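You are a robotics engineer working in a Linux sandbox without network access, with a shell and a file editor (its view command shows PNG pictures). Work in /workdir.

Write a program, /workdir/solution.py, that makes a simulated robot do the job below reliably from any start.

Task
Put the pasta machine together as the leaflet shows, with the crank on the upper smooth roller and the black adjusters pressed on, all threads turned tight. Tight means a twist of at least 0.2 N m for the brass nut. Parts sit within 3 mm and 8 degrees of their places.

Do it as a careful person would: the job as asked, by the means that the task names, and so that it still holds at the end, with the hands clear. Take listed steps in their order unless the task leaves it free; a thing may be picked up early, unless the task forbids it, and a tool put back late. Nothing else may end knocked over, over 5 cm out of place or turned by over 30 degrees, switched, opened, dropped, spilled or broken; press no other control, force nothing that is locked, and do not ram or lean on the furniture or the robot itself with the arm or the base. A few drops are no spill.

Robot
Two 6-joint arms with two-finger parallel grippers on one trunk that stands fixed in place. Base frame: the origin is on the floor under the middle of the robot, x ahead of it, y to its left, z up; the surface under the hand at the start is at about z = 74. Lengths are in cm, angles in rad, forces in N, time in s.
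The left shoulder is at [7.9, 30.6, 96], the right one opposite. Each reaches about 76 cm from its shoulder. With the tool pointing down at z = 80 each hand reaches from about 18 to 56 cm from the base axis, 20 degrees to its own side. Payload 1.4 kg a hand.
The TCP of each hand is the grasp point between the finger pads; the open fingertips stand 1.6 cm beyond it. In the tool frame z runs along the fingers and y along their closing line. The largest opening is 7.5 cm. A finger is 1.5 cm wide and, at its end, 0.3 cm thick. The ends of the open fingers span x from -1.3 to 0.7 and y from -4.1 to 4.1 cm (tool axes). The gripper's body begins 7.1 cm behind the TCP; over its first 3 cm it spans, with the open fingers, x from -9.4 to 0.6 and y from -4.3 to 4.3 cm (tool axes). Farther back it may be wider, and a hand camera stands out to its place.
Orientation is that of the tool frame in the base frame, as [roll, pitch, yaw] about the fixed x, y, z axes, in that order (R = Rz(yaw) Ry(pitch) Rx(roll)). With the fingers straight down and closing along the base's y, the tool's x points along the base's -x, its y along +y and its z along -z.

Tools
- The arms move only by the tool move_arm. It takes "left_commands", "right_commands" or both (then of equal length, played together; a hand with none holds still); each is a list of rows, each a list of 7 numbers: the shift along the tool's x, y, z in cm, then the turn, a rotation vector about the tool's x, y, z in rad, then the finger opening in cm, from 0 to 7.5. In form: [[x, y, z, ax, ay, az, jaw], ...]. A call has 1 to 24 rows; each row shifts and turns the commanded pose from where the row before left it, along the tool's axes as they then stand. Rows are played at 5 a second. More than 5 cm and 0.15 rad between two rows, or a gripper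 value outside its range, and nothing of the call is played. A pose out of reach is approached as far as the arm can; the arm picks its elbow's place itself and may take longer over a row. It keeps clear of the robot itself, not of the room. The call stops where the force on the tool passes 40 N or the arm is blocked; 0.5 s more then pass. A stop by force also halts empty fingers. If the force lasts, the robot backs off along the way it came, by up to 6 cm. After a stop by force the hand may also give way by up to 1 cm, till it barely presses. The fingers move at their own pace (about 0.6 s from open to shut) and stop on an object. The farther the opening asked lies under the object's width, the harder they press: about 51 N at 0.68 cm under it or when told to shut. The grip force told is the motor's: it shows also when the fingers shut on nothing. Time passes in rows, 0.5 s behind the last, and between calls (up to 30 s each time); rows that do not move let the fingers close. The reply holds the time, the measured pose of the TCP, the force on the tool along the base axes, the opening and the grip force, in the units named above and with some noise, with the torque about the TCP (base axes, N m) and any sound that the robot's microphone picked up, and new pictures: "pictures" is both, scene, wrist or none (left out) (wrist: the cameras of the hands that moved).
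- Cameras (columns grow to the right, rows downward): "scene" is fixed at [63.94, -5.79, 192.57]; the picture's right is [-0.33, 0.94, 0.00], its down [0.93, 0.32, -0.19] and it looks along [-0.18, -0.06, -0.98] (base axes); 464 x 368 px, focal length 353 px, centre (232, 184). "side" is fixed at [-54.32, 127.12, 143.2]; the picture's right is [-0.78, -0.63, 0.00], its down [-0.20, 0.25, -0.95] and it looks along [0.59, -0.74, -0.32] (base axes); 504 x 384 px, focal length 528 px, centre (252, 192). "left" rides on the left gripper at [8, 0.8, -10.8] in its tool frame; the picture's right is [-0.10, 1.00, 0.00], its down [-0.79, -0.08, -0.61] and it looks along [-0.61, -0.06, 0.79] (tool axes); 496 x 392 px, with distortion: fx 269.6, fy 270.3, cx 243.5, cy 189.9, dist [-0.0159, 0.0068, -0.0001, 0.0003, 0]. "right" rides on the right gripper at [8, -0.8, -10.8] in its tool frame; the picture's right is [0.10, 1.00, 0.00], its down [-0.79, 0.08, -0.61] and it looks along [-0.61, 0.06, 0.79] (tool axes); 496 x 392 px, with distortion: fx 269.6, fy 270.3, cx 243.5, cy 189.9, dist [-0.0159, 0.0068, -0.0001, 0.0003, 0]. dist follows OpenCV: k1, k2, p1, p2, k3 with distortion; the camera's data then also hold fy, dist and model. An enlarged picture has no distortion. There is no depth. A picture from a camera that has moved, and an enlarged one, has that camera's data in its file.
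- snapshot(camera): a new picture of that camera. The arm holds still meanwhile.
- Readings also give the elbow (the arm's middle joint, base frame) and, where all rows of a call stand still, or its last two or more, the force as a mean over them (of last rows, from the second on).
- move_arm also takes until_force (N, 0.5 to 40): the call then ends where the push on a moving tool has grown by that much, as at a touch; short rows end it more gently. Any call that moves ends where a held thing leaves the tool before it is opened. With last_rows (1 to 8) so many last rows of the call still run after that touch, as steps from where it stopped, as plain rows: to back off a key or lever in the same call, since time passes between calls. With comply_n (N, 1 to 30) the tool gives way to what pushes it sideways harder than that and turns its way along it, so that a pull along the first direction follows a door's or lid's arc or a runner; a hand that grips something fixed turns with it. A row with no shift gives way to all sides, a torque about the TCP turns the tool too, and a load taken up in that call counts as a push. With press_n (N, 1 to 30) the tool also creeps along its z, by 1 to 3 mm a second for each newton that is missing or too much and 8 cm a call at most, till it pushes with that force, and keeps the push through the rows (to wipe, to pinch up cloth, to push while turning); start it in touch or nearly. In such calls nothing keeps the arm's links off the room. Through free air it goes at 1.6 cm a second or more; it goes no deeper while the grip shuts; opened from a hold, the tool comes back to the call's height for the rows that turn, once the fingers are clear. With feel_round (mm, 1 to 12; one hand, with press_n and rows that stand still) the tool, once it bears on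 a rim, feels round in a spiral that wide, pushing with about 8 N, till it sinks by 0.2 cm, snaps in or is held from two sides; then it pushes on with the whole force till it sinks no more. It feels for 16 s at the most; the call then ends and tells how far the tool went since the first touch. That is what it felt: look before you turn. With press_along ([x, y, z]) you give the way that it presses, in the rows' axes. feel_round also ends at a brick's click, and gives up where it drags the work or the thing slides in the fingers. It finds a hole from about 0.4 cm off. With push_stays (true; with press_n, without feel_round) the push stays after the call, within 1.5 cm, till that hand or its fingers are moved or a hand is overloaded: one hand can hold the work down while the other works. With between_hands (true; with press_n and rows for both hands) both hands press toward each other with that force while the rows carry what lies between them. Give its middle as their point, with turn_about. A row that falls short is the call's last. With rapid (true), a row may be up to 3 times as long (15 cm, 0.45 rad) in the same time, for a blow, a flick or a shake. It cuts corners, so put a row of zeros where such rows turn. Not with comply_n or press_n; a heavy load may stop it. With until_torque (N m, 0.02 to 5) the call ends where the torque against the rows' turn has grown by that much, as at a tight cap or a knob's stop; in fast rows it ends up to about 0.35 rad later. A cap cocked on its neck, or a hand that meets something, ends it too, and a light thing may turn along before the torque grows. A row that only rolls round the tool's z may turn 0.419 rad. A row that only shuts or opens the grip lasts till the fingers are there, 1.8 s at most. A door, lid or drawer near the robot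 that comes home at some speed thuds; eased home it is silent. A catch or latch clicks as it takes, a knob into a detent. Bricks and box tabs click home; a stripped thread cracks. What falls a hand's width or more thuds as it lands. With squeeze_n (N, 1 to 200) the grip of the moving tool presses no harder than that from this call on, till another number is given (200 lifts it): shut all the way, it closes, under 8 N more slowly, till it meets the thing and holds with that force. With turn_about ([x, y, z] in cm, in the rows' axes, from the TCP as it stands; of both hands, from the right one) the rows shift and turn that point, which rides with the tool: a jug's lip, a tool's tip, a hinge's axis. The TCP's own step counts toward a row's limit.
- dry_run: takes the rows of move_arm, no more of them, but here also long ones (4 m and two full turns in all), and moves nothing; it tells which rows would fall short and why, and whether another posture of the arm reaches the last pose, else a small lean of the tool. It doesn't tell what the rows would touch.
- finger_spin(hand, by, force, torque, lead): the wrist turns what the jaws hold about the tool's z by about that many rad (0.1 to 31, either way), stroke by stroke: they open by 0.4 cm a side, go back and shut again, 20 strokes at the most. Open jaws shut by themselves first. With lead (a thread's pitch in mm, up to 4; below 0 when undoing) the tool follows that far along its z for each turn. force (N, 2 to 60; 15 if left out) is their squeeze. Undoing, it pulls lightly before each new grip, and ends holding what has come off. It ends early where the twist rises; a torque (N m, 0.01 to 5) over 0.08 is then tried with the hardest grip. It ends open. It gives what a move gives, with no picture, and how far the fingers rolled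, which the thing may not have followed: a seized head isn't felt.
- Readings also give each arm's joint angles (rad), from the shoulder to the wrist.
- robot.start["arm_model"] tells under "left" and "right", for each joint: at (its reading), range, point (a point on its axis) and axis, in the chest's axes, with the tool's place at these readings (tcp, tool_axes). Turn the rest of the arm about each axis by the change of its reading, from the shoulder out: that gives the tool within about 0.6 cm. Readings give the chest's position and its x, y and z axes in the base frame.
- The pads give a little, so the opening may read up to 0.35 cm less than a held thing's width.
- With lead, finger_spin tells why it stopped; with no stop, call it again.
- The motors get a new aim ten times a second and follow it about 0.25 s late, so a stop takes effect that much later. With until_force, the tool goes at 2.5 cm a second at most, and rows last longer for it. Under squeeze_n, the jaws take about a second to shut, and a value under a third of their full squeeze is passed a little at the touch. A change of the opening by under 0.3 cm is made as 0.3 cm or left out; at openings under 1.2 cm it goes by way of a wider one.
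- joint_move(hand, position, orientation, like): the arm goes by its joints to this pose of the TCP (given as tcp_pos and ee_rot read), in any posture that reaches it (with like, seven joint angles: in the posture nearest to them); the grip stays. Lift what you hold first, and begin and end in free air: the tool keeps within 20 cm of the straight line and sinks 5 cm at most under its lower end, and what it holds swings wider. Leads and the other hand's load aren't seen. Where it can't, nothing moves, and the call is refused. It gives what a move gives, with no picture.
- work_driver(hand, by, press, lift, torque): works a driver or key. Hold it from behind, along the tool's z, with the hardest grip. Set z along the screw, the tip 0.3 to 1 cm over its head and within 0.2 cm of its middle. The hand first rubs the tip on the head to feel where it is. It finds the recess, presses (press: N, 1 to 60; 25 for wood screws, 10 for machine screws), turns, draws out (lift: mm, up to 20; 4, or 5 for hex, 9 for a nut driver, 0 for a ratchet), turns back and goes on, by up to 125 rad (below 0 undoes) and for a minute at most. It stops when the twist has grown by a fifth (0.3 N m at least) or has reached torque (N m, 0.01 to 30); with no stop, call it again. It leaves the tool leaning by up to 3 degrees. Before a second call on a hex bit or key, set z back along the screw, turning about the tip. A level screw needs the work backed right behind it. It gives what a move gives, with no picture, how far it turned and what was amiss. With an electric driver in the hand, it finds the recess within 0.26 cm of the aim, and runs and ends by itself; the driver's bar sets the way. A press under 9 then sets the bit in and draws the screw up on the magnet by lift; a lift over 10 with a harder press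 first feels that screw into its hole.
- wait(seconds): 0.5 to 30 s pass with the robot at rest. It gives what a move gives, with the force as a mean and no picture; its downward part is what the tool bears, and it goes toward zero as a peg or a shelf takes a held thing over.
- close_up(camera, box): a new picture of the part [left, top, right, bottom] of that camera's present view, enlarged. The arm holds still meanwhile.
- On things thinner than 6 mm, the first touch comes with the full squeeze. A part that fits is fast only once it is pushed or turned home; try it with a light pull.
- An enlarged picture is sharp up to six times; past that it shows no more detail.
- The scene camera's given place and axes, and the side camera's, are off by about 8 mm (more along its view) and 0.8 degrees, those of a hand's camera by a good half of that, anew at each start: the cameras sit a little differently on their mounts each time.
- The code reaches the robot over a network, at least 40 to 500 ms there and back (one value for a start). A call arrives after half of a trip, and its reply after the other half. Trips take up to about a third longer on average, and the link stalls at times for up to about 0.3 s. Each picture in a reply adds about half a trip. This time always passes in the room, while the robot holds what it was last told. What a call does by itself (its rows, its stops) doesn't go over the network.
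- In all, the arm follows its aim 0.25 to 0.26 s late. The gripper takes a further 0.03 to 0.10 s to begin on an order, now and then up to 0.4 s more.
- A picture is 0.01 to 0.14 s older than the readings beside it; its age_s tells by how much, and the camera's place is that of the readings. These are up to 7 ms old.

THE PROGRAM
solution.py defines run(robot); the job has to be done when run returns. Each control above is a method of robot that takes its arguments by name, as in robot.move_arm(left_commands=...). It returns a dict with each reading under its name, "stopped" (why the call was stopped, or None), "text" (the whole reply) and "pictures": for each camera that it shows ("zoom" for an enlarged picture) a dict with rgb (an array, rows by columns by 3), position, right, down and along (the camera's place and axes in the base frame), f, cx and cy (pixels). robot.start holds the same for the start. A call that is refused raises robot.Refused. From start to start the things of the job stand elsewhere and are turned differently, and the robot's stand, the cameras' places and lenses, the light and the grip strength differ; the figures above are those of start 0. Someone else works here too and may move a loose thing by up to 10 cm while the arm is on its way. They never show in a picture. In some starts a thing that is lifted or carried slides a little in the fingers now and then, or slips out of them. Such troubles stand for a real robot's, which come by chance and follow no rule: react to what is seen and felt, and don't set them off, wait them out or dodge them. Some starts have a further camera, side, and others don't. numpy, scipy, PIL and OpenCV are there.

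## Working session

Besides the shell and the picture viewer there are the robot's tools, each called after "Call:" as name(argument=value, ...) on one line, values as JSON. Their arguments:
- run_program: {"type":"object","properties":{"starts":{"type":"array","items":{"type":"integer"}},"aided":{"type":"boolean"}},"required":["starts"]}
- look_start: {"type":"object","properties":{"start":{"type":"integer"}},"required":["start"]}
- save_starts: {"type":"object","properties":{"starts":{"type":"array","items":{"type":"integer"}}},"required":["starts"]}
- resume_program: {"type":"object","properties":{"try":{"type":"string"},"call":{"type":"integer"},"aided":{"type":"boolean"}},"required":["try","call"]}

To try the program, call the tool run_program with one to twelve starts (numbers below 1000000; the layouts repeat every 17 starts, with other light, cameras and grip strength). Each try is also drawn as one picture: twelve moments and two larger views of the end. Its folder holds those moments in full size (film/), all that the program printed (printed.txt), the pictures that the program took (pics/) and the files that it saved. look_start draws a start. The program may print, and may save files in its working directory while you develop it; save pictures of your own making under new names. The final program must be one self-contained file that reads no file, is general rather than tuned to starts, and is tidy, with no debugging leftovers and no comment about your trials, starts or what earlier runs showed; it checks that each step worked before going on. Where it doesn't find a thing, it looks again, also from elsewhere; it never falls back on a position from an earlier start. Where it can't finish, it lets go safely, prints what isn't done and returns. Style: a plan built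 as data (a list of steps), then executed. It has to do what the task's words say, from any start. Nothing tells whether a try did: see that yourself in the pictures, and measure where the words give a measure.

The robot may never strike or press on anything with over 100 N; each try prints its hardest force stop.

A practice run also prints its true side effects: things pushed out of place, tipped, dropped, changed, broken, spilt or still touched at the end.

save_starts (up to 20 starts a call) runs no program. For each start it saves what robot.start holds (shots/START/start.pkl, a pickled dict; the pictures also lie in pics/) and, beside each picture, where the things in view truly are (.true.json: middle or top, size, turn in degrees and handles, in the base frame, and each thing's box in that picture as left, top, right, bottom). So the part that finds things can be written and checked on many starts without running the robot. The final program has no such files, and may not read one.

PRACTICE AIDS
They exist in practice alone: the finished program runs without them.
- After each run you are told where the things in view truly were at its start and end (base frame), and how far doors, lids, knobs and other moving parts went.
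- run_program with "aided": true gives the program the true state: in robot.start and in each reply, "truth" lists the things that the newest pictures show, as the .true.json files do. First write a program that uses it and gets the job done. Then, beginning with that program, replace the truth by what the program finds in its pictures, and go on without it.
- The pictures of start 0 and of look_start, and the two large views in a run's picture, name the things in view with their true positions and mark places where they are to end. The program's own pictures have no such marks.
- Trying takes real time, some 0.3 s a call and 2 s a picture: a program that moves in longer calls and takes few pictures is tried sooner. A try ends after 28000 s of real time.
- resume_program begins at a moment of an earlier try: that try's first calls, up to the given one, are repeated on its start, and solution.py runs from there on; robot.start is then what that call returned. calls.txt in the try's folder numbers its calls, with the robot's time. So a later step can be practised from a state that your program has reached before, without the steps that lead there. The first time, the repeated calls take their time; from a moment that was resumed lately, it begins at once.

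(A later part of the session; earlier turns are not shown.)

```bash
cd /workdir; cat src/i_arm.py src/j_world.py
```

```text
# ---------------------------------------------------------------- the arms

FIN_Z = (-4.8, -4.0, -3.0, -2.0, -1.0, 0.0, 1.6)
FIN_BACK = (-8.6, -6.4, -4.9, -3.8, -2.9, -2.0, -0.6)
FIN_THICK = (2.9, 2.4, 1.9, 1.35, 0.85, 0.5, 0.3)
FIN_FRONT, WIDEST = 0.65, 7.5


def finger_balls():
    """Balls (x, y, z, radius) that fill one finger, with its inner face at y = 0."""
    balls = []
    for z in (1.45, 0.95, 0.35, -0.35, -1.15, -2.05, -3.05, -4.2):
        radius = np.interp(z, FIN_Z, FIN_THICK) / 2
        front, back = FIN_FRONT - radius, np.interp(z, FIN_Z, FIN_BACK) + radius
        balls += [(x, radius, z, radius) for x in np.linspace(back, front, 1 + math.ceil((front - back) / max(0.6, 1.5 * radius)))]
    return np.array(balls)


FINGER = finger_balls()
PALM = np.array([(x, y, -7.2, 1.45) for x in np.linspace(-8.3, -0.6, 5) for y in np.linspace(-3.2, 3.2, 4)]
                + [(-4.4, 0, -10.5, 3.3), (-4.4, 0, -13.5, 3.4), (-4.4, 0, -16.6, 3.9)] + [(x, 0, -12.3, 1.0) for x in (0, 2, 4, 6)])


def hand_shape(opening):
    """The gripper as it hides things from its own camera."""
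    s = Shape().block((-9.4, 0.6), (-4.4, 4.4), (-8.3, -6.1))
    levels = (1.7, 0.8, 0.0, -1.0, -2.0, -3.0, -4.0, -6.2)
    for front, rear in zip(levels, levels[1:]):
        for side in (-1, 1):
            across = side * (opening / 2 - 0.08), side * (opening / 2 + np.interp(rear, FIN_Z, FIN_THICK) + 0.1)
            s.block((np.interp(rear, FIN_Z, FIN_BACK), FIN_FRONT + 0.1), across, (rear, front))
    return s.finish()


class Friction:
    """Learns how far each joint's command has to lead it, from the lead that is left when the joint stops."""

    LOCAL = np.array([1.5, 2.5, 2.5, 2.5, 2.0, 2.0]) * 1e-3

    def __init__(self):
        base, per_load = np.array([6, 9, 8, 19, 15, 14]) * 1e-3, np.array([0, 1.7, 1.6, 4, 4, 0]) * 1e-3
        self.terms = np.stack([base, per_load, *np.zeros((3, 6))], 1)
        self.P = np.array([np.diag(np.square([0.3 * b, 0.3 * p, 0.5 * p, l, l])) for b, p, l in zip(base, per_load, self.LOCAL)])
        self.posture = np.zeros(6)

    @staticmethod
    def features(way, torque):
        return np.stack([way, way * np.abs(torque), torque, way, np.ones(6)], 1)

    def lead(self, way, torque):
        return (self.terms * self.features(way, torque)).sum(1)

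    def learn(self, q, way, torque, lead):
        keep = np.ones(5)
        keep[3:] = math.exp(-0.03 - np.linalg.norm(q - self.posture) / 0.6)
        self.posture, self.terms = q, self.terms * keep
        self.P = self.P * np.outer(keep, keep) + np.eye(5) * (1 - keep ** 2) * self.LOCAL[:, None, None] ** 2
        surprise = lead - self.lead(way, torque)
        for j, row in enumerate(self.features(way, torque)):
            if way[j]:
                pull = self.P[j] @ row
                total = row @ pull + 0.8e-3 ** 2
                total = max(total, surprise[j] ** 2 / 16)
                self.terms[j] += pull * surprise[j] / total
                self.P[j] -= np.outer(pull, pull) / total


class Arm:
    """One arm: where it truly is, and commands that take it to true poses in spite of friction."""

    def __init__(self, robot, hand, calibration):
        self.robot, self.hand, self.calibration = robot, hand, calibration
        self.kin, self.friction = Kinematics(robot.start, hand), Friction()
        self.command = read_pose(robot.start, hand)
        self.lens = robot.start["pictures"][hand]
        self.stated_mount = inv(self.command) @ camera_pose(self.lens)
        self.jaw, self.load, self.adrift, self.heard = WIDEST, 0.0, True, ""
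        self.held, self.hold, self.gripped = None, None, None
        self.note(robot.start)

    def note(self, reply):
        """Takes in the readings of a reply; pose and joint readings together are steadier than either."""
        q, T = read_joints(reply, self.hand), read_pose(reply, self.hand)
        weights = np.repeat([1 / 0.01, 1 / 1e-3], 3)
        J = self.kin.jacobian(q, T[:3, 3]) * weights[:, None]
        self.read = q + np.linalg.solve(J.T @ J + np.eye(6) / 0.4e-3 ** 2, J.T @ (weights * offset_of(T, self.kin.forward(q))))
        self.width, self.reply = reply[self.hand + "_grip_width"], reply
        self.aim = self.kin.solve(self.command)[0][0]
        self.torque = self.kin.holding_torque(self.read) + STIFFNESS * (self.aim - self.read)

    @property
    def q(self):
        return self.read + self.calibration.error(self.hand, self.torque)

    @property
    def tool(self):
        return self.kin.forward(self.q)

    @property
    def mount(self):
        return self.calibration.mount(self.hand, self.stated_mount)

    @property
    def camera(self):
        return self.tool @ self.mount

    @property
    def grasp(self):
        """The held thing's pose in the tool frame."""
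        return self.mount @ self.hold

    def hand_balls(self, opening):
        right = FINGER + (0, opening / 2, 0, 0)
        return np.vstack([right, right * (1, -1, 1, 1), PALM, (8.5, self.stated_mount[1, 3], -11.8, 1.55)])

    def lowest(self, tools, openings):
        """The height of the hand's lowest point at each of these tool poses."""
        balls = self.hand_balls(0)
        heights = tools[:, 2, :3] @ balls[:, :3].T - balls[:, 3]
        fingers = heights[:, :2 * len(FINGER)].min(1) - np.abs(tools[:, 2, 1]) * openings / 2
        return tools[:, 2, 3] + np.minimum(fingers, heights[:, 2 * len(FINGER):].min(1))

    def balls(self, tools, opening):
        """Centres (n, balls, 3) and radii of the balls that fill hand and arm at these tool poses."""
        tools, own = np.reshape(tools, (-1, 4, 4)), self.hand_balls(opening)
        elbow, wrist, centre = np.moveaxis(self.kin.solve(tools)[2], 1, 0)
        links = [a + s * (b - a) for a, b in ((self.kin.root + 0 * elbow, elbow), (elbow, wrist)) for s in np.linspace(0.2, 1, 5)]
        links = np.stack(links + [(wrist + centre) / 2], 1)
        hand = own[:, :3] @ tools[:, :3, :3].transpose(0, 2, 1) + tools[:, None, :3, 3]
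        return np.concatenate([hand, links], 1), np.concatenate([own[:, 3], np.full(links.shape[1], 4.8)])

    def torque_for(self, q, force, point=None):
        """Joint torques with which the hand pushes with this force (N) at a point of the tool frame."""
        at = apply(self.kin.forward(q), (0, 0, 0) if point is None else point)
        return self.kin.jacobian(q, at)[:3].T @ force / 100

    def aims(self, path, force=(0, 0, 0), point=None):
        """Commanded joint angles that make the true ones follow a path, and the way each joint is last driven."""
        stuck, way, aims = self.q, np.zeros(6), []
        for q in path:
            driven = np.abs(q - stuck) > 0.0008
            way = np.where(driven, np.sign(q - stuck), way)
            stuck = np.where(driven, q, stuck)
            own = self.kin.holding_torque(q)
            extra = self.torque_for(q, EZ * self.load) + self.torque_for(q, np.array(force, float), point)
            lead = self.friction.lead(way, own + extra) + extra / STIFFNESS
            aims.append(stuck - self.calibration.error(self.hand, own + STIFFNESS * lead) + lead)
        return aims, way

    def rows(self, aims):
        """Rows that lead the commanded pose through these joint angles."""
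        rows = []
        for q in aims:
            start, goal = self.command, self.kin.forward(np.clip(q, *self.kin.limits.T))
            distance, angle = gap(start, goal)
            count = math.ceil(max(distance / 4.9, angle / 0.147, 1e-6))
            for k in range(count):
                after = between(start, goal, (k + 1) / count)
                step = inv(self.command) @ after
                rows.append([*step[:3, 3].tolist(), *rotvec(step).tolist(), self.jaw])
                self.command = after
        return rows

    def still(self, count):
        return [[0, 0, 0, 0, 0, 0, self.jaw]] * count

    def halted(self, reply):
        """After a stop, or a move that the robot steered itself, the command starts afresh at the read pose."""
        self.command, self.adrift = read_pose(reply, self.hand), True
        self.note(reply)

    def play(self, rows, **options):
        for first in range(0, len(rows), 24):
            reply = self.robot.move_arm(**{self.hand + "_commands": rows[first:first + 24]}, **options)
            self.heard += str(reply.get("heard", ""))
            if reply["stopped"]:
                trace("stopped", self.hand, reply["stopped"])
                self.halted(reply)
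                return False
        self.note(reply)
        return True

    def anchor(self):
        """Sets the commanded pose to a known one; needs free air."""
        T = self.command
        reply = self.robot.joint_move(hand=self.hand, position=T[:3, 3].tolist(),
                                      orientation=Rotation.from_matrix(T[:3, :3]).as_euler("xyz").tolist())
        self.adrift = False
        self.note(reply)

    def follow(self, path, free=True, rest=1, force=(0, 0, 0), point=None):
        """Moves along true joint angles; in free air the outcome teaches the friction model."""
        aims, way = self.aims(path, force, point)
        before = self.q
        done = self.play(self.rows(aims) + self.still(rest))
        if done and free and not self.adrift:
            extra = self.torque_for(self.read, EZ * self.load)
            own = self.kin.holding_torque(self.read) + extra
            lead = self.aim - self.read - extra / STIFFNESS
            record("friction", self.hand, self.read, way, own, lead, self.friction.lead(way, own), self.q - before, path[-1] - self.q, len(path), rest)
            self.friction.learn(self.read, way, own, lead)
        return done

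    def line(self, goal, step, start=None):
        start = self.tool if start is None else start
        distance, angle = gap(start, goal)
        count = math.ceil(max(distance, 25 * angle, 0.01) / step)
        shares = np.arange(1, count + 1) / count
        if count > 1:
            shares = np.concatenate([[0.25 / count], shares[:-1], [1 - 0.3 / count, 1]])
        return list(self.kin.solve(np.array([between(start, goal, s) for s in shares]))[0])

    def glide(self, goal, step=1.5, **options):
        return self.follow(self.line(goal, step), **options)

    def miss(self, goal, point=(0, 0, 0)):
        """From a point of the tool frame to where it would be at the goal."""
        return apply(goal, point) - apply(self.tool, point)

    def reach(self, goal, tolerance, point=(0, 0, 0), tries=3, step=1.0):
        """Glides to a pose through free air, and again while a point of the tool misses its place by too much."""
        for _ in range(tries):
            if not self.glide(goal, step):
                raise Trouble(f"the {self.hand} hand met something")
            record("reach", self.hand, self.miss(goal, point))
            if np.linalg.norm(self.miss(goal, point)) < tolerance:
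                break

    def relax(self):
        """Brings the command back to where the arm is, so that it presses on nothing."""
        self.play(self.rows([(self.aim + self.read) / 2, self.read]))

    def grip(self, opening, **options):
        self.jaw = float(np.clip(opening, 0, WIDEST))
        return self.play(self.still(2), **options)


def play_together(rows):
    """Plays rows for both arms at once."""
    length = max(map(len, rows.values())) + 2
    rows = {arm: own + arm.still(length - len(own)) for arm, own in rows.items()}
    for first in range(0, length, 24):
        robot = next(iter(rows)).robot
        reply = robot.move_arm(**{arm.hand + "_commands": own[first:first + 24] for arm, own in rows.items()})
        if reply["stopped"]:
            break
    for arm in rows:
        (arm.halted if reply["stopped"] else arm.note)(reply)
    return not reply["stopped"]
# ---------------------------------------------------------------- what is where

class Thing:
    """A part or rack: loose on the table, in a hand, or seated at a pose in the machine's frame."""

    def __init__(self, sighting):
        self.kind, self.shape = sighting.kind, sighting.kind.shape
        self.T, self.cov, self.seat = sighting.T, sighting.cov, None

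    @property
    def centre(self):
        return apply(self.T, self.shape.centre)


STAND = Shape().block((-20, 14.5), (-42, 42), (0, 91)).finish()


class World:
    """The robot's picture of the table, and the looks that keep it true."""

    def __init__(self, robot):
        self.robot = robot
        self.calibration = Calibration(74.0)
        self.arms = {hand: Arm(robot, hand, self.calibration) for hand in HANDS}
        self.lens = robot.start["pictures"]["scene"]
        self.things, self.fixtures, self.outline = [], [(STAND, np.eye(4))], None
        self.has_machine, self.berth = False, None

    @property
    def machine(self):
        return self.calibration.machine

    @property
    def level(self):
        return self.calibration.level

    def other(self, arm):
        return self.arms[HANDS[arm.hand == "left"]]

    def loose(self, kind=None):
        held = [arm.held for arm in self.arms.values()]
        return [t for t in self.things if t.seat is None and t not in held and kind in (None, t.kind)]

    def built(self, but=()):
        seated = [(t.shape, self.machine @ t.seat) for t in self.things if t.seat is not None and t not in but]
        return [(BASE.shape, self.machine)] * self.has_machine + seated

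    def placed(self, but=()):
        """Shapes and poses of all that stands on the table."""
        return self.built(but) + [(t.shape, t.T) for t in self.loose() if t not in but]

    def obstacles(self, but=(), more=()):
        return Solids(self.placed(but) + self.fixtures + list(more))

    def on_table(self, point):
        return cv2.pointPolygonTest(self.outline, point[:2].tolist(), True) > 0

    def reserved(self):
        """Patches of the table that stay free for the machine and for the hands at its ends."""
        patch = np.array([(x, y, 0) for x in (-16, 21) for y in (-9, 9)])
        return [np.vstack([apply(T, patch) for T in (self.machine, self.machine if self.berth is None else self.berth)])]

    # -- pictures

    def expected_view(self, arm=None):
        """A camera's present view, without taking a picture."""
        if arm is None:
            return View(self.lens, self.calibration.scene(camera_pose(self.lens)))
        return View(dict(arm.lens, dist=0), arm.camera)

    def close_up(self, arm, points, border=0.0):
        """An enlarged picture, by a hand's camera or else the scene's, that shows these points."""
        whole = self.expected_view(arm)
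        points = np.reshape(points, (-1, 3))
        pixels, pad = whole.project(points), border * whole.scale(points.mean(0))
        low, high = np.clip(pixels.min(0) - pad, 0, whole.size), np.clip(pixels.max(0) + pad, 0, whole.size)
        half = whole.size / 2 * np.clip(((high - low) / whole.size).max(), 1 / 6, 1)
        middle = np.clip((low + high) / 2, half, whole.size - half)
        box = np.round(np.concatenate([middle - half, middle + half])).astype(int).tolist()
        reply = self.robot.close_up(camera=arm.hand if arm else "scene", box=box)
        if arm and arm.hand + "_tcp_pos" in reply:
            arm.note(reply)
        return View(reply["pictures"]["zoom"], self.expected_view(arm).T)

    def arm_mask(self, view, poses):
        mask = np.zeros(view.size[::-1], np.uint8)
        for arm, T in poses:
            centres, radii = arm.balls(T, arm.width)
            for centre, radius in zip(centres[0], radii):
                if (centre - view.T[:3, 3]) @ view.T[:3, 2] > 3:
                    cv2.circle(mask, view.project(centre).astype(int).tolist(), int((radius + 1.2) * view.scale(centre)), 1, -1)
        return mask > 0

    def work_area(self, view, far=82):
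        mask = np.zeros(view.size[::-1], np.uint8)
        corners = [(x, y, self.level) for x, y in ((16, -62), (far, -62), (far, 62), (16, 62))]
        return cv2.fillConvexPoly(mask, view.project(corners).astype(np.int32), 1) > 0

    def overview(self):
        """The work area from the scene camera, put together from enlarged tiles."""
        whole = self.robot.snapshot(camera="scene")["pictures"]["scene"]
        view = self.expected_view()
        tile = (view.size * min(1.0, view.scale(np.array([50, 0, self.level])) / 11)).astype(int)
        y, x = np.nonzero(self.work_area(view))
        cover = lambda v, n, limit: np.linspace(v.min(), max(v.min(), v.max() - n), math.ceil((np.ptp(v) + 1) / (n - 2))).clip(0, limit - n).astype(int)
        tiles = [self.robot.close_up(camera="scene", box=[int(v) for v in (left, top, left + tile[0], top + tile[1])])["pictures"]["zoom"]
                 for top in cover(y, tile[1], view.size[1]) for left in cover(x[(y >= top) & (y < top + tile[1])], tile[0], view.size[0])]
        return add_paints(View(stitch(whole, tiles), view.T), self.level)

    def table_top(self, view):
        """Marks the pixels of the table that neither the arms nor the leaflet cover; notes the table's outline and the leaflet."""
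        scale = view.scale(np.array([50, 0, self.level])) / 4
        small = lambda image: cv2.resize(image.astype(np.uint8), None, fx=0.25, fy=0.25, interpolation=cv2.INTER_AREA)
        disc = lambda cm: cv2.getStructuringElement(cv2.MORPH_ELLIPSE, (2 * round(cm * scale / 2) + 1,) * 2)
        hull = lambda mask: cv2.convexHull(np.argwhere(mask)[:, ::-1] * 4 + 2)
        filled = lambda corners: cv2.fillConvexPoly(np.zeros(view.size[::-1], np.uint8), corners, 1)
        arms = self.arm_mask(view, [(arm, arm.tool) for arm in self.arms.values()])
        labels, _ = ndimage.label(cv2.erode(small(view.paints[TABLE]), disc(1)) > 200)
        sizes = np.bincount(labels.ravel())[1:]
        corners = hull(np.isin(labels, 1 + np.flatnonzero(sizes > 0.1 * sizes.max())))
        top = cv2.dilate(filled(corners), np.ones((int(14 * scale),) * 2)) > 0
        paper = cv2.morphologyEx(small(view.paints[STEEL] * (top & ~arms)), cv2.MORPH_OPEN, disc(0.5)) > 128
        paper = ndimage.binary_fill_holes(cv2.morphologyEx(paper.astype(np.uint8), cv2.MORPH_CLOSE, disc(1)))
        labels, count = ndimage.label(cv2.morphologyEx(paper.astype(np.uint8), cv2.MORPH_OPEN, disc(5)))
        beyond = ~small(self.work_area(view, 78)).astype(bool) | (ndimage.binary_erosion(np.ones_like(paper), iterations=3) == 0)
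        sheet = np.isin(labels, [k for k in range(1, count + 1) if beyond[labels == k].any()])
        if self.outline is None:
            self.outline = view.on_level(corners[:, 0], self.level)[:, :2].astype(np.float32)
        if sheet.any():
            top &= cv2.dilate(filled(hull(sheet)), np.ones((int(4 * scale),) * 2)) == 0
            self.fixtures[1:] = [leaflet_at(view.on_level(hull(sheet)[:, 0], self.level))]
        return top & ~arms & self.work_area(view)

    def survey(self):
        """Looks over the whole table for the machine and for all loose things."""
        view = self.overview()
        record_view(view)
        allowed = self.table_top(view)
        if not (self.has_machine and self.sight_machine(None, view)):
            self.find_machine(view, allowed)
        known, others = self.loose(), self.built()
        self.things = [t for t in self.things if t not in known]
        erase(view, others)
        for kind, count in KIT.items():
            count -= sum(t.kind is kind for t in self.things)
            found = search(view, kind, self.level, others, count, allowed, self.on_table) if count else []
            things = [Thing(sighting) for sighting in found]
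            for thing in things:
                thing.cov = thing.cov + kind.rest_of(thing.T).spread(thing.T, 0.35, 1.0)
            unseen = [t for t in known if t.kind is kind and not allowed[tuple(np.clip(view.project(t.centre), 0, view.size - 1).astype(int)[::-1])]]
            things += unseen[:count - len(things)]
            trace("survey", kind.name, [(s.centre.round(1).tolist(), round(heading(s.T) / DEG), round(s.score, 2)) for s in found])
            self.things += things
            others += [(t.shape, t.T) for t in things]
            erase(view, [(kind.shape, s.T) for s in found if s.score > 0.6])

    def find_machine(self, view, allowed):
        found = search(view, BASE, self.level, [], 1, allowed, self.on_table)
        if not found:
            raise Trouble("the machine's base is not in sight")
        self.calibration.machine = pose((*found[0].T[:2, 3], self.level), rot(EZ * heading(found[0].T)))
        self.calibration.loosen(3, 6)
        self.has_machine = True
        self.sight_machine(None, view)

    def riders(self, arm, camera):
        """The hand and what it holds, as bodies that ride with its camera."""
        bodies = [Body(hand_shape(arm.width), inv(arm.mount), camera, matched=False)]
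        return bodies + ([Body(arm.held.shape, arm.hold, camera, matched=False)] if arm.held else [])

    def sight_machine(self, arm, view):
        """Fits the machine into a picture and corrects the calibration by it; tells whether it was seen well."""
        calibration = self.calibration
        if arm:
            calibration.move_on(arm.hand, arm.q)
            view.T = arm.camera
            rows = calibration.hand_rows(arm.hand, arm.kin, arm.q, arm.torque, view.T)
        else:
            rows = calibration.scene_rows(view.T)
        camera = Unknown(view.T, calibration.expect(rows))
        marks = [Body(shape, T, matched=shape in LANDMARKS) for shape, T in self.built()]
        hiding = [Body(t.shape, t.T, matched=False) for t in self.loose() if t.shape.radius > 6] + (self.riders(arm, camera) if arm else [])
        support, seen = align(view, camera, marks, hiding, apply(self.machine, (0, 0, 4)))
        strain = camera.strain
        trace("sight", arm and arm.hand, "support %.2f seen %d strain %.1f" % (support, seen, strain), camera.offset[:3], camera.offset[3:] / DEG)
        record("sight", arm and (arm.hand, arm.read, arm.torque), inv(self.machine) @ camera.T, camera.cov, support)
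        good = seen > 80 and support > (0.48 if strain < 12 else 0.6) and strain < 80
        snap("machine", view, marks + hiding)
        if good:
            before = self.expected_view().T
            calibration.absorb(rows, camera)
            for thing in self.loose() if arm else ():
                thing.T = self.expected_view().T @ inv(before) @ thing.T
        view.T = self.expected_view(arm).T
        return good

    def sight_thing(self, arm, thing):
        """Fits a loose thing afresh into a hand's picture; tells whether it is still about where it was."""
        kind, shape = thing.kind, thing.shape
        view = add_paints(self.close_up(arm, apply(thing.T, shape.corners), 3.0), self.level, white=0.1)
        others = self.placed([thing]) + [(hand_shape(arm.width), arm.tool)]
        cov = thing.cov + spread((0.35, 0.35, 0.2), (0.4, 0.4, 3.0))
        best = judge(view, kind, thing.T, cov, others, True)
        if kind.rest_of(thing.T).turns > 4:
            best = max(best, judge(view, kind, reversed_pose(best.T, best.centre), cov, others, True), key=lambda s: s.score)
        if best.score < kind.sure:
            guesses = sweep(view, kind, list(enumerate(kind.rests)), thing.centre, self.level, 2.5)[:3]
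            best = max([best] + [judge(view, kind, T, kind.rests[n].spread(T, 1.0, 6.0) + spread(0.2, 0.4), others, True) for _, n, T in guesses], key=lambda s: s.score)
        trace("thing", kind.name, "score %.2f" % best.score, best.centre - thing.centre, "turn %.1f" % (gap(kind.twin_nearest(best.T, thing.T), thing.T)[1] / DEG), best.centre)
        snap(kind.name, view, [Body(shape, best.T)] + [Body(s, T, matched=False) for s, T in others])
        if best.score > kind.sure - 0.15:
            thing.T, thing.cov = best.T, best.cov
        return best.score > kind.sure - 0.15

    def sight_held(self, arm, view, poses, cov, pivot):
        """Fits the held thing into its hand's picture, starting from likely poses; gives the best fit."""
        shape = arm.held.shape
        part = view.crop(apply(poses[0], shape.centre), 1.6 * shape.radius + 1.5, 45.0)
        others = [(hand_shape(arm.width), arm.tool)] + self.built()
        best = max((locate(part, shape, T, cov, pivot, others) for T in poses), key=lambda body: body.support)
        trace("held", arm.held.kind.name, "support %.2f seen %d" % (best.support, best.seen), arm.tool[:3, :3].T @ best.where.offset[:3], arm.tool[:3, :3].T @ best.where.offset[3:] / DEG, "width", arm.width)
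        snap("held", part, [best] + [Body(s, T, matched=False) for s, T in others])
        return best


LANDMARKS = (BASE.shape, FRAME.shape, BAR.shape)


def leaflet_at(outline):
    """The leaflet as a board that leans back from the near edge of its outline on the table's plane."""
    sides = [(a, b) for a, b in zip(outline, np.roll(outline, -1, 0)) if abs(b[1] - a[1]) > 2 * abs(b[0] - a[0])]
    weigh = lambda side: abs(side[1][1] - side[0][1]) * (max(side[0][0], side[1][0]) < outline[:, 0].min() + 10)
    a, b = sorted(max(sides, key=weigh), key=lambda p: p[1]) if sides else (outline[0], outline[0] + EY)
    T = pose(a, rot(EZ * math.atan2(a[0] - b[0], b[1] - a[1])))
    local = apply(inv(T), outline)
    near = local[local[:, 0] < 8]
    board = Shape().block((0, 6), (near[:, 1].min() - 3, near[:, 1].max() + 3), (-3, 32)).finish()
    return board, T @ shift(local[:, 0].min() - 1) @ turn(EY, 20 * DEG)


def align(view, camera, marks, hiding, middle):
    """Moves a camera till known bodies lie on its picture, searching as widely as the camera is uncertain."""
    across = view.T[:3, :2].T @ np.hstack([-np.eye(3), skew(middle - view.T[:3, 3])])
    doubt = math.sqrt(np.linalg.eigvalsh(across @ camera.cov @ across.T).max()) * view.scale(middle)
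    starts = [view.T]
    if doubt > 4:
        blur, ranked = int(np.clip(doubt / 5, 3, 6)), []
        roll = math.sqrt(view.T[:3, 2] @ camera.cov[3:, 3:] @ view.T[:3, 2])
        blockers, stated = Solids((b.shape, b.T) for b in marks + hiding), view.T
        sets = [(b, view.visible(b.shape, b.T, blockers, 120)) for b in marks if b.matched]
        points = np.vstack([apply(b.T, e[:, :3]) for b, e in sets])
        directions = np.vstack([e[:, 3:] @ b.T[:3, :3].T for b, e in sets])
        for angle in np.linspace(-2.5, 2.5, 1 + 2 * round(roll / DEG)) * roll * (roll > 0.5 * DEG) if len(points) else ():
            view.T = nudge(stated, np.concatenate([[0, 0, 0], unit(middle - stated[:3, 3]) * angle]))
            shifts, score = view.slide(*view.normals(points, directions), int(min(3.5 * doubt + 4, 30 * blur)), blur)
            pixel = view.project(middle)
            swing = np.cross(unit(view.rays(pixel + shifts[score.argmax()])), unit(view.rays(pixel)))
            ranked.append((score.max(), nudge(view.T, np.concatenate([[0, 0, 0], swing]))))
        starts = [T for _, T in sorted(ranked, key=lambda item: -item[0])[:3]] + [stated] * int(doubt < 10)
    outcomes = [(0.0, 0, camera.prior, camera.cov)]
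    for T in starts:
        view.T = camera.T = T
        fit([(view, camera)], marks + hiding, (12, 8, 6, 4, 3, 3, 2) if doubt > 2 else (7, 5, 4, 3, 2))
        seen = sum(b.seen for b in marks)
        outcomes.append((sum(b.support * b.seen for b in marks) / max(seen, 1), seen, camera.T, camera.cov))
        if outcomes[-1][0] > 0.82:
            break
    support, seen, camera.T, camera.cov = max(outcomes, key=lambda outcome: outcome[0])
    return support, seen
```

```bash
cd /workdir; cat src/k_motion.py src/l_plan.py src/m_handle.py
```

```text
# ---------------------------------------------------------------- moving about without touching anything

def clearance(world, arm, tools, opening, solids, carried=None):
    """For each tool pose the least distance from arm, hand and carried points to table, things and the other arm."""
    tools = np.reshape(tools, (-1, 4, 4))
    centres, radii = arm.balls(tools, opening)
    if carried is not None:
        centres = np.concatenate([centres, carried @ tools[:, :3, :3].transpose(0, 2, 1) + tools[:, None, :3, 3]], 1)
        radii = np.concatenate([radii, np.full(len(carried), 0.3)])
    room = np.minimum(centres[..., 2] - world.level, SIDE_LIMIT - np.abs(centres[..., 1])) - radii
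    small = radii < 2
    for chosen, within in ((small, 4.5), (~small, 8.0)):
        points = centres[:, chosen].reshape(-1, 3)
        distance = solids.distance(points, within).reshape(len(tools), -1) - radii[chosen]
        room[:, chosen] = np.minimum(room[:, chosen], distance)
    return room.min(1)


SIDE_LIMIT = 64.0


def arm_room(world, arm, tools):
    other = world.other(arm)
    mine, radii = arm.balls(tools, arm.width)
    theirs, sizes = other.balls(other.tool, other.width)
    a, b = radii > 1.1, sizes > 1.1
    apart = np.linalg.norm(mine[:, a, None] - theirs[0, b], axis=3) - radii[a, None] - sizes[b]
    return apart.min((1, 2))


def joint_path(arm, corners, pace=1.0):
    """Joint angles row by row along straight pieces, gentle at both ends."""
    dense = np.vstack([np.linspace(a, b, 12, endpoint=False) for a, b in zip(corners, corners[1:])] + [corners[-1]])
    poses = [arm.kin.forward(q) for q in dense]
    rows = np.cumsum([0] + [max(d / 3.6, a / 0.125, 1e-9) for d, a in map(gap, poses, poses[1:])]) / pace
    ease = np.array([0.25, 0.85])
    marks = np.concatenate([ease, np.linspace(0.85, rows[-1] - 0.85, math.ceil(rows[-1] - 1.7) + 1)[1:-1], rows[-1] - ease[::-1], rows[-1:]]) \
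        if rows[-1] > 2.2 else rows[-1] * np.array([0.15, 0.5, 0.85, 1])
    return np.stack([np.interp(marks, rows, column) for column in dense.T], 1)


def route(world, arm, goal, opening):
    """Corners in joint space of a way to the goal that keeps clear of everything, or None."""
    start, end = arm.q, arm.kin.solve(goal)[0][0]
    solids = world.obstacles()
    carried = apply(arm.grasp, arm.held.shape.outline) if arm.held else None
    room = lambda tools: np.minimum(clearance(world, arm, tools, opening, solids, carried), arm_room(world, arm, tools) - 2)
    ends = np.array([arm.tool, goal])
    slack = room(ends) - 0.25

    def drawn_off(q, back, height):
        T = arm.kin.forward(q) @ shift(z=-back)
        straight, margin, _ = arm.kin.solve(np.array([moved(T, (0, 0, height)), T]))
        if margin[0] > 0.03 or margin[1] < 0:
            return np.clip(straight[0], *arm.kin.limits.T)
        return straight[1] - np.eye(6)[1] * height / max(30.0, np.linalg.norm(T[:2, 3] - arm.kin.root[:2]))

    def is_clear(a, b):
        count = 2 + int(np.abs(b - a) @ (50, 50, 40, 25, 20, 10) / 2.0)
        tools = np.array([arm.kin.forward(q) for q in np.linspace(a, b, min(count, 45))])
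        away = np.linalg.norm(tools[:, None, :3, 3] - ends[:, :3, 3], axis=2)
        return (room(tools) >= np.minimum(2.0, (slack + 0.08 * away).min(1))).all()

    def ways_out(q):
        """Lists of corners that lead from an end of the way into open air, each with its length."""
        ways = []
        for back in (0, 3, 7):
            way = [q, drawn_off(q, back, 0)][:1 + bool(back)]
            if len(way) == 1 or is_clear(*way):
                ways.append((1.5 * back, way))
                for height in (4, 8, 13, 19, 26):
                    way = way + [drawn_off(q, back, height)]
                    if not is_clear(*way[-2:]):
                        break
                    ways.append((1.5 * back + height, way))
        return ways

    if is_clear(start, end):
        return [start, end]
    pairs = sorted(itertools.product(ways_out(start), ways_out(end)), key=lambda pair: pair[0][0] + pair[1][0])
    for (_, out), (_, back) in pairs[1:25] + pairs[25::5]:
        if is_clear(out[-1], back[-1]):
            return out + back[::-1]
    middle = arm.kin.solve(tool_pose(arm.kin.root + (26, 0, 8), 0, 0.3))[0][0]
    halves = []
    for q in (start, end):
        via = np.concatenate([q[:1], middle[1:]])
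        halves.append(next((way + [via] for _, way in sorted(ways_out(q), key=lambda item: item[0]) if is_clear(way[-1], via)), None))
    return halves[0] + halves[1][::-1] if all(halves) and is_clear(halves[0][-1], halves[1][-1]) else None


def travel(world, arm, goal, opening=None, rest=1):
    """Takes the hand to a pose through free air; the other arm makes way if it has to."""
    opening = arm.jaw if opening is None else opening
    wide = arm.width if arm.held else max(opening, arm.width)
    corners = route(world, arm, goal, wide)
    if corners is None and not is_parked(world.other(arm)):
        park(world, world.other(arm))
        corners = route(world, arm, goal, wide)
    if corners is None:
        raise Trouble(f"the {arm.hand} arm finds no free way")
    arm.jaw = float(min(opening, WIDEST))
    if not arm.follow(joint_path(arm, corners), rest=rest):
        raise Trouble(f"the {arm.hand} arm was stopped on its way")
    if arm.adrift:
        arm.anchor()


def parking_poses(arm):
    """Poses with the hand drawn in high beside its shoulder."""
    outward = -arm.kin.side
    return [tool_pose(arm.kin.root + (radius * math.cos(a), outward * radius * math.sin(a), 4), outward * a, 0.1)
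            for a, radius in ((0.2, 18), (0.7, 18), (-0.5, 18), (-1.0, 16), (-1.45, 15))]


def is_parked(arm):
    return gap(arm.tool, parking_poses(arm)[0])[0] < 3


def park(world, arm):
    if not is_parked(arm):
        corners = route(world, arm, parking_poses(arm)[0], arm.width)
        if corners is None or not arm.follow(joint_path(arm, corners)):
            raise Trouble(f"the {arm.hand} arm cannot draw back")


def clear_the_view(world, choice=0):
    """Parks both arms where they hide least of the table from the scene camera."""
    view = world.expected_view()
    area = world.work_area(view) & ~world.work_area(view, 22)
    for arm in world.arms.values():
        poses = parking_poses(arm)
        hidden = [(world.arm_mask(view, [(arm, T)]) & area).sum() + 30 * k for k, T in enumerate(poses)]
        travel(world, arm, poses[np.argsort(hidden)[choice % len(poses)]])


def viewing_poses(world, arm, target, count, near=20, far=36):
    """Random tool poses, well clear of everything, from which the hand's camera sees the target."""
    random = np.random.default_rng(count + len(world.things))
    sight, tools = arm.mount[:3, :3] @ unit((0, -0.3, 1)), []
    towards = math.atan2(*(target - arm.kin.root)[1::-1])
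    for _ in range(count):
        R = tool_pose((0, 0, 0), towards + random.uniform(-1.7, 1.7), random.uniform(-0.7, 0.9), random.uniform(-0.7, 0.7))[:3, :3]
        if (R @ sight)[2] < -0.5:
            tools.append(pose(target - random.uniform(near, far) * R @ sight - R @ arm.mount[:3, 3], R))
    tools = np.array(tools)
    q, margin, _ = arm.kin.solve(tools)
    tools = tools[(margin > 0.15) & (np.abs(q[:, 4] - QUARTER) < 1.0) & (tools[:, 2, 3] > world.level + 14)]
    return tools[np.minimum(clearance(world, arm, tools, arm.width, world.obstacles()), arm_room(world, arm, tools) - 3) > 2.9] if len(tools) else tools


def look_at_machine(world, arm):
    view = world.close_up(arm, apply(world.machine, BASE.shape.corners), 1.0 + 3 * world.calibration.doubt(arm))
    return world.sight_machine(arm, view)


def calibrate(world, arm, looks):
    """Looks at the machine from the poses that tell most about the arm's errors."""
    calibration = world.calibration
    park(world, world.other(arm))
    tools = list(viewing_poses(world, arm, apply(world.machine, (-1.8, 0, 3)), 500))
    good = 0
    for _ in range(2 * looks):
        def worth(T):
            q = arm.kin.solve(T)[0][0]
            rows = calibration.hand_rows(arm.hand, arm.kin, q, arm.kin.holding_torque(q), T @ arm.mount)
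            return np.linalg.slogdet(calibration.expect(rows) + spread(0.05, 0.1))[1] - 0.5 * np.abs(q - arm.q).max()
        if good == looks or not tools:
            break
        travel(world, arm, tools.pop(int(np.argmax([worth(T) for T in tools]))), rest=2)
        good += look_at_machine(world, arm)
    if good < looks - 1:
        raise Trouble(f"the {arm.hand} hand's camera does not make out the machine")
# ---------------------------------------------------------------- choosing hands, grips and places to regrip

STAND_OFF, RELEASE = 4.5, 0.6


class Station:
    """A place of a part, the way by which it comes or leaves, and what each hand's grips cost there."""

    def __init__(self, world, thing, T, way=(0, 0, 2.5), final=False, most_lean=math.pi, only=None, fee=0.0):
        kind = thing.kind
        self.world, self.thing, self.way, self.final, self.fee = world, thing, np.array(way, float), final, fee
        self.grips = kind.grips if only is None else only
        self.poses = T @ kind.twins[::max(1, len(kind.twins) // 36)]
        self.tools = self.poses[:, None] @ np.array([g.T for g in self.grips])
        flat = self.tools.reshape(-1, 4, 4)
        lean = np.arccos(np.clip(-flat[:, :3, 2] @ unit(way), -1, 1))
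        self.openings = np.array([g.width + (RELEASE if final else g.slack) for g in self.grips])
        openings = np.tile(self.openings, len(self.poses))
        self.costs = np.full((2, len(flat)), np.inf)
        for h, arm in enumerate(world.arms.values()):
            chosen, margin = np.flatnonzero((flat[:, 2, 2] < 0.1) & (lean < most_lean)), np.inf
            chosen = chosen[arm.lowest(flat[chosen], openings[chosen]) > world.level + 0.05]
            for stage in (np.eye(4), shift(z=-STAND_OFF), None):
                tools = flat[chosen] + pose(way) - np.eye(4) if stage is None else flat[chosen] @ stage
                q, here, _ = arm.kin.solve(tools)
                margin = np.minimum(margin, here)
                good = margin > 0.02
                chosen, margin, q = chosen[good], margin[good], q[good]
            stretch = np.maximum(0, 1.15 - q[:, 2]) ** 2 * (40 if final else 10)
            self.costs[h, chosen] = 0.35 / (margin + 0.02) + 0.6 * (q[:, 4] - QUARTER) ** 2 + 0.6 * lean[chosen] ** 2 + stretch
        self.costs = self.costs.reshape(2, *self.tools.shape[:2]) + [np.inf if final and g.poor else 0 for g in self.grips]
        self.checked = np.zeros(self.costs.shape, bool)

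    @property
    def best(self):
        """The cost of each hand and grip, with the part in its handiest turn."""
        return self.costs.min(1).ravel()

    def check(self, solids, entries):
        """Adds the price of tight room, or rules out what would touch something, for (hand, twin, grip) entries."""
        for h, opening in {(h, self.openings[g]) for h, _, g in entries}:
            t, g = np.array([(t, g) for hand, t, g in entries if hand == h and self.openings[g] == opening]).T
            tools, arm = self.tools[t, g], self.world.arms[HANDS[h]]
            room = clearance(self.world, arm, tools, opening, solids)
            free = np.flatnonzero(room > 0.03)
            for share in (0.25, 0.6, 1.0) * bool(len(free)):
                backed, lifted = tools[free] @ shift(z=-share * STAND_OFF), tools[free] + pose(share * self.way) - np.eye(4)
                room[free] = np.minimum.reduce([room[free], clearance(self.world, arm, backed, opening, solids),
                                                clearance(self.world, arm, lifted, opening - RELEASE, solids)])
            self.costs[h, t, g] += np.where(room > 0.03, 0.6 / (np.maximum(room, 0) + 0.1), np.inf)
            self.checked[h, t, g] = True

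    def confirm(self, solids, column):
        """Checks one hand and grip; tells whether that had been done before."""
        h, g = divmod(column, len(self.grips))
        if self.checked[h, self.costs[h, :, g].argmin(), g]:
            return True
        open_ones = np.argwhere(np.isfinite(self.costs) & ~self.checked)
        order = np.argsort(self.costs[tuple(open_ones.T)] - 100 * ((open_ones[:, 0] == h) & (open_ones[:, 2] == g)))
        self.check(solids, open_ones[order[:40]].tolist())
        return False

    def is_open(self, solids):
        """Whether any grip works here."""
        while np.isfinite(self.best.min()):
            if self.confirm(solids, self.best.argmin()):
                return True
        return False

    def choice(self, column):
        """The arm, the part's pose and the grip."""
        h, g = divmod(column, len(self.grips))
        return self.world.arms[HANDS[h]], self.poses[self.costs[h, :, g].argmin()], self.grips[g]


class Floor:
    """For each point of the table, how far it is from all that stands there and from the table's edge."""

    CELL, ORIGIN, SIZE = 0.5, np.array([10.0, -70.0]), (160, 280)

    def __init__(self, world, placed, reserved=()):
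        free = cv2.fillConvexPoly(np.zeros(self.SIZE, np.uint8), self.cells(world.outline)[:, ::-1], 1)
        for points in [apply(T, hull) for shape, T in placed for hull in shape.hulls] + list(reserved):
            cv2.fillConvexPoly(free, cv2.convexHull(self.cells(points)[:, ::-1]), 0)
        self.free = ndimage.distance_transform_edt(free) * self.CELL

    def cells(self, points):
        return np.round((points[..., :2] - self.ORIGIN) / self.CELL).astype(np.int32)

    def room(self, points):
        cells = np.clip(self.cells(points), 0, np.array(self.SIZE) - 1)
        return self.free[cells[..., 0], cells[..., 1]]


def free_spots(world, thing, **options):
    """Stations on free patches of the table, in each way of resting and in many headings."""
    floor = Floor(world, world.placed([thing]), world.reserved())
    grid = np.array([(x, y, 0) for x in np.arange(23, 60, 1.5) for y in np.arange(-48, 48.1, 1.5)])
    areas = np.digitize(grid[:, 1], (-25, -10, 10, 25)) + 5 * (grid[:, 0] > 42)
    reach = np.min([np.linalg.norm(grid[:, :2] - arm.kin.root[:2], axis=1) for arm in world.arms.values()], 0)
    spots = []
    for rest in (rest for rest in thing.kind.rests if rest.usable):
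        for yaw in np.arange(max(1, round(rest.turns / DEG / 30))) * 30 * DEG:
            T = turn(EZ, yaw) @ rest.down
            T = moved(T, (*-apply(T, thing.shape.centre)[:2], world.level))
            room = floor.room(grid[:, None] + apply(T, thing.shape.outline)).min(1)
            fees = np.where(room > 1.6, 4 / np.minimum(room + 1e-3, 6) + 0.03 * np.abs(reach - 38), np.inf)
            for area in range(10):
                k = np.where(areas == area, fees, np.inf).argmin()
                if areas[k] == area and np.isfinite(fees[k]):
                    spots.append(Station(world, thing, moved(T, grid[k]), fee=fees[k], **options))
    return spots


def cheapest_chain(start, spots, goals, solids, hop=5.0):
    """Hops (from, column, to) that take a part from the start to a goal, by way of spots on the table if need be."""
    prices = np.tile([g.cost for g in start.grips], 2)
    stations = spots + goals
    table = np.array([s.best for s in stations])
    fees = np.array([s.fee for s in stations]) + hop
    for _ in range(400):
        leave, trail, best = (start.best + prices)[None], [], (np.inf, None)
        for _ in range(4 if spots else 1):
            origin, cheapest = leave.argmin(0), leave.min(0)
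            arrive = table + cheapest + fees[:, None]
            trail.append((origin, arrive.argmin(1)))
            total = arrive.min(1)
            k = len(spots) + total[len(spots):].argmin()
            if total[k] < best[0]:
                best = (total[k], k, len(trail))
            leave = total[:len(spots), None] + table[:len(spots)] + prices
        if best[1] is None:
            return None
        chain, k = [], best[1]
        for depth in reversed(range(best[2])):
            column = trail[depth][1][k]
            before = trail[depth][0][column]
            chain.insert(0, (stations[before] if depth else start, column, stations[k]))
            k = before
        sure = [s.confirm(solids, column) for a, column, b in chain for s in (a, b)]
        if all(sure):
            return chain
        for _, _, s in chain:
            table[stations.index(s)] = s.best
    return None


def plan_move(world, thing, goals):
    """The hops for a loose thing; goals of None stands for any free spot."""
    solids = world.obstacles([thing])
    start = Station(world, thing, thing.T)
    if not start.is_open(solids):
        return None
    if goals is None:
        return cheapest_chain(start, [], free_spots(world, thing), solids)
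    return cheapest_chain(start, [], goals, solids) or cheapest_chain(start, free_spots(world, thing), goals, solids)
# ---------------------------------------------------------------- picking up and putting down

class Lost(Trouble):
    """A thing is not where it was believed to be."""


def look_at_held(world, arm, grasps=None, freedom=1.0, view=None):
    """Finds how the held thing sits in the fingers, searching more widely if it has slid."""
    view = view or world.close_up(arm, apply(arm.tool @ arm.grasp, arm.held.shape.corners), 1.5)
    poses, fits = [arm.tool @ grasp for grasp in grasps or [arm.grasp]], []
    for scale in (freedom, 3.0):
        cov = spread(scale * np.array([0.25, 0.1, 0.25]), scale * np.array([2.0, 4.0, 2.0]), arm.tool)
        fits.append(world.sight_held(arm, view, poses, cov, arm.tool[:3, 3]))
        if fits[0].support > 0.62:
            break
    best = fits[-1] if fits[-1].support > fits[0].support + 0.06 else fits[0]
    if best.support > 0.35:
        arm.hold = inv(view.T) @ best.T
    return best.support


def close_fingers(arm, width):
    jaws = [width + 0.25, width - 0.2, 0.0, 0.0] if width > 1.2 else [0.0, 0.0]
    arm.jaw = 0.0
    arm.play([[0, 0, 0, 0, 0, 0, min(jaw, WIDEST)] for jaw in jaws])


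def pick(world, arm, thing, T, grip):
    """Takes a loose thing; gives False, with the hand still empty, if it lies so differently that another grip is due."""
    kind, planned = thing.kind, T @ grip.T
    travel(world, arm, planned @ shift(z=-STAND_OFF), grip.width + grip.slack, rest=2)
    if not world.sight_thing(arm, thing):
        raise Lost(f"the {kind.name} is not where it was")
    T = kind.twin_nearest(thing.T, T)
    tool = T @ grip.T
    distance, angle = gap(tool, planned)
    room = clearance(world, arm, tool, grip.width + grip.slack, world.obstacles([thing]))[0]
    trace("pick", arm.hand, kind.name, "off %.2f %.1f room %.2f margin %.2f" % (distance, angle / DEG, room, arm.kin.margin(tool)[0]))
    if distance > 1.5 or angle > 12 * DEG or arm.kin.margin(tool)[0] < 0 or room < -0.1:
        return False
    arm.reach(tool @ shift(z=-2.2), 0.25)
    arm.reach(tool, 0.2, tries=2)
    slip = inv(arm.tool) @ tool
    slip = pose(slip[:3, 3] * (1, 0, 1), rot(rotvec(slip) * EY))
    close_fingers(arm, grip.width)
    if arm.width < max(0.25, 0.6 * grip.width - 0.2) or arm.width > grip.width + 1.0:
        let_go(world, arm, grip.width + grip.slack + 0.5)
        raise Lost(f"the fingers missed the {kind.name}")
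    grasps = [slip @ inv(grip.settled), slip @ inv(grip.T)]
    arm.held, arm.hold, arm.load, arm.gripped = thing, inv(arm.mount) @ grasps[0], kind.weight, grip
    arm.glide(moved(arm.tool, (0, 0, 2.8)), 0.9, rest=2)
    check_hold(arm, 0.25)
    if look_at_held(world, arm, grasps[:1 + grip.poor]) < 0.4:
        trace("POOR VIEW OF HELD")
    return True


def check_hold(arm, least):
    if arm.width < least:
        thing, arm.held, arm.load = arm.held, None, 0.0
        raise Lost(f"the {thing.kind.name} slipped out of the fingers")


def let_go(world, arm, opening):
    """Takes the strain off the arm, opens the fingers and draws them straight back."""
    arm.relax()
    arm.held, arm.load = None, 0.0
    arm.grip(opening)
    arm.glide(arm.tool @ shift(z=-STAND_OFF), 1.2, free=False)


def held_station(world, arm, T, **options):
    """A station for the thing as it sits in this hand."""
    grip = Grip(inv(arm.grasp), arm.width, 0.0, False, None)
    station = Station(world, arm.held, T, only=[grip], **options)
    station.costs[HANDS.index(world.other(arm).hand)] = np.inf
    return station


def put_down(world, arm, T):
    """Stands the held thing on the table, at T or a twin of it."""
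    thing = arm.held
    tools = T @ thing.kind.twins @ inv(arm.grasp)
    room = np.minimum(arm.kin.margin(tools), 0.3) - 0.1 * np.arccos(-tools[:, 2, 2].clip(-1, 1))
    tool = thing.kind.twin_nearest(T, T) @ inv(arm.grasp) if arm.kin.margin(T @ inv(arm.grasp))[0] > 0.02 else tools[room.argmax()]
    travel(world, arm, moved(tool, (0, 0, 2.5)))
    check_hold(arm, 0.25)
    look_at_held(world, arm, freedom=0.5)
    tool = thing.kind.twin_nearest(T, tool @ arm.grasp) @ inv(arm.grasp)
    arm.glide(moved(tool, (0, 0, 0.5)), 1.0)
    arm.load = 0.0
    arm.glide(moved(tool, (0, 0, -0.45)), 0.35, free=False, rest=2)
    landed = arm.tool @ arm.grasp
    trace("put", thing.kind.name, landed[:3, 3] - T[:3, 3])
    thing.T, thing.cov = moved(landed, (0, 0, world.level - apply(landed, thing.shape.corners)[:, 2].min())), spread((0.2, 0.2, 0.1), 2)
    let_go(world, arm, arm.width + 1.0)
```

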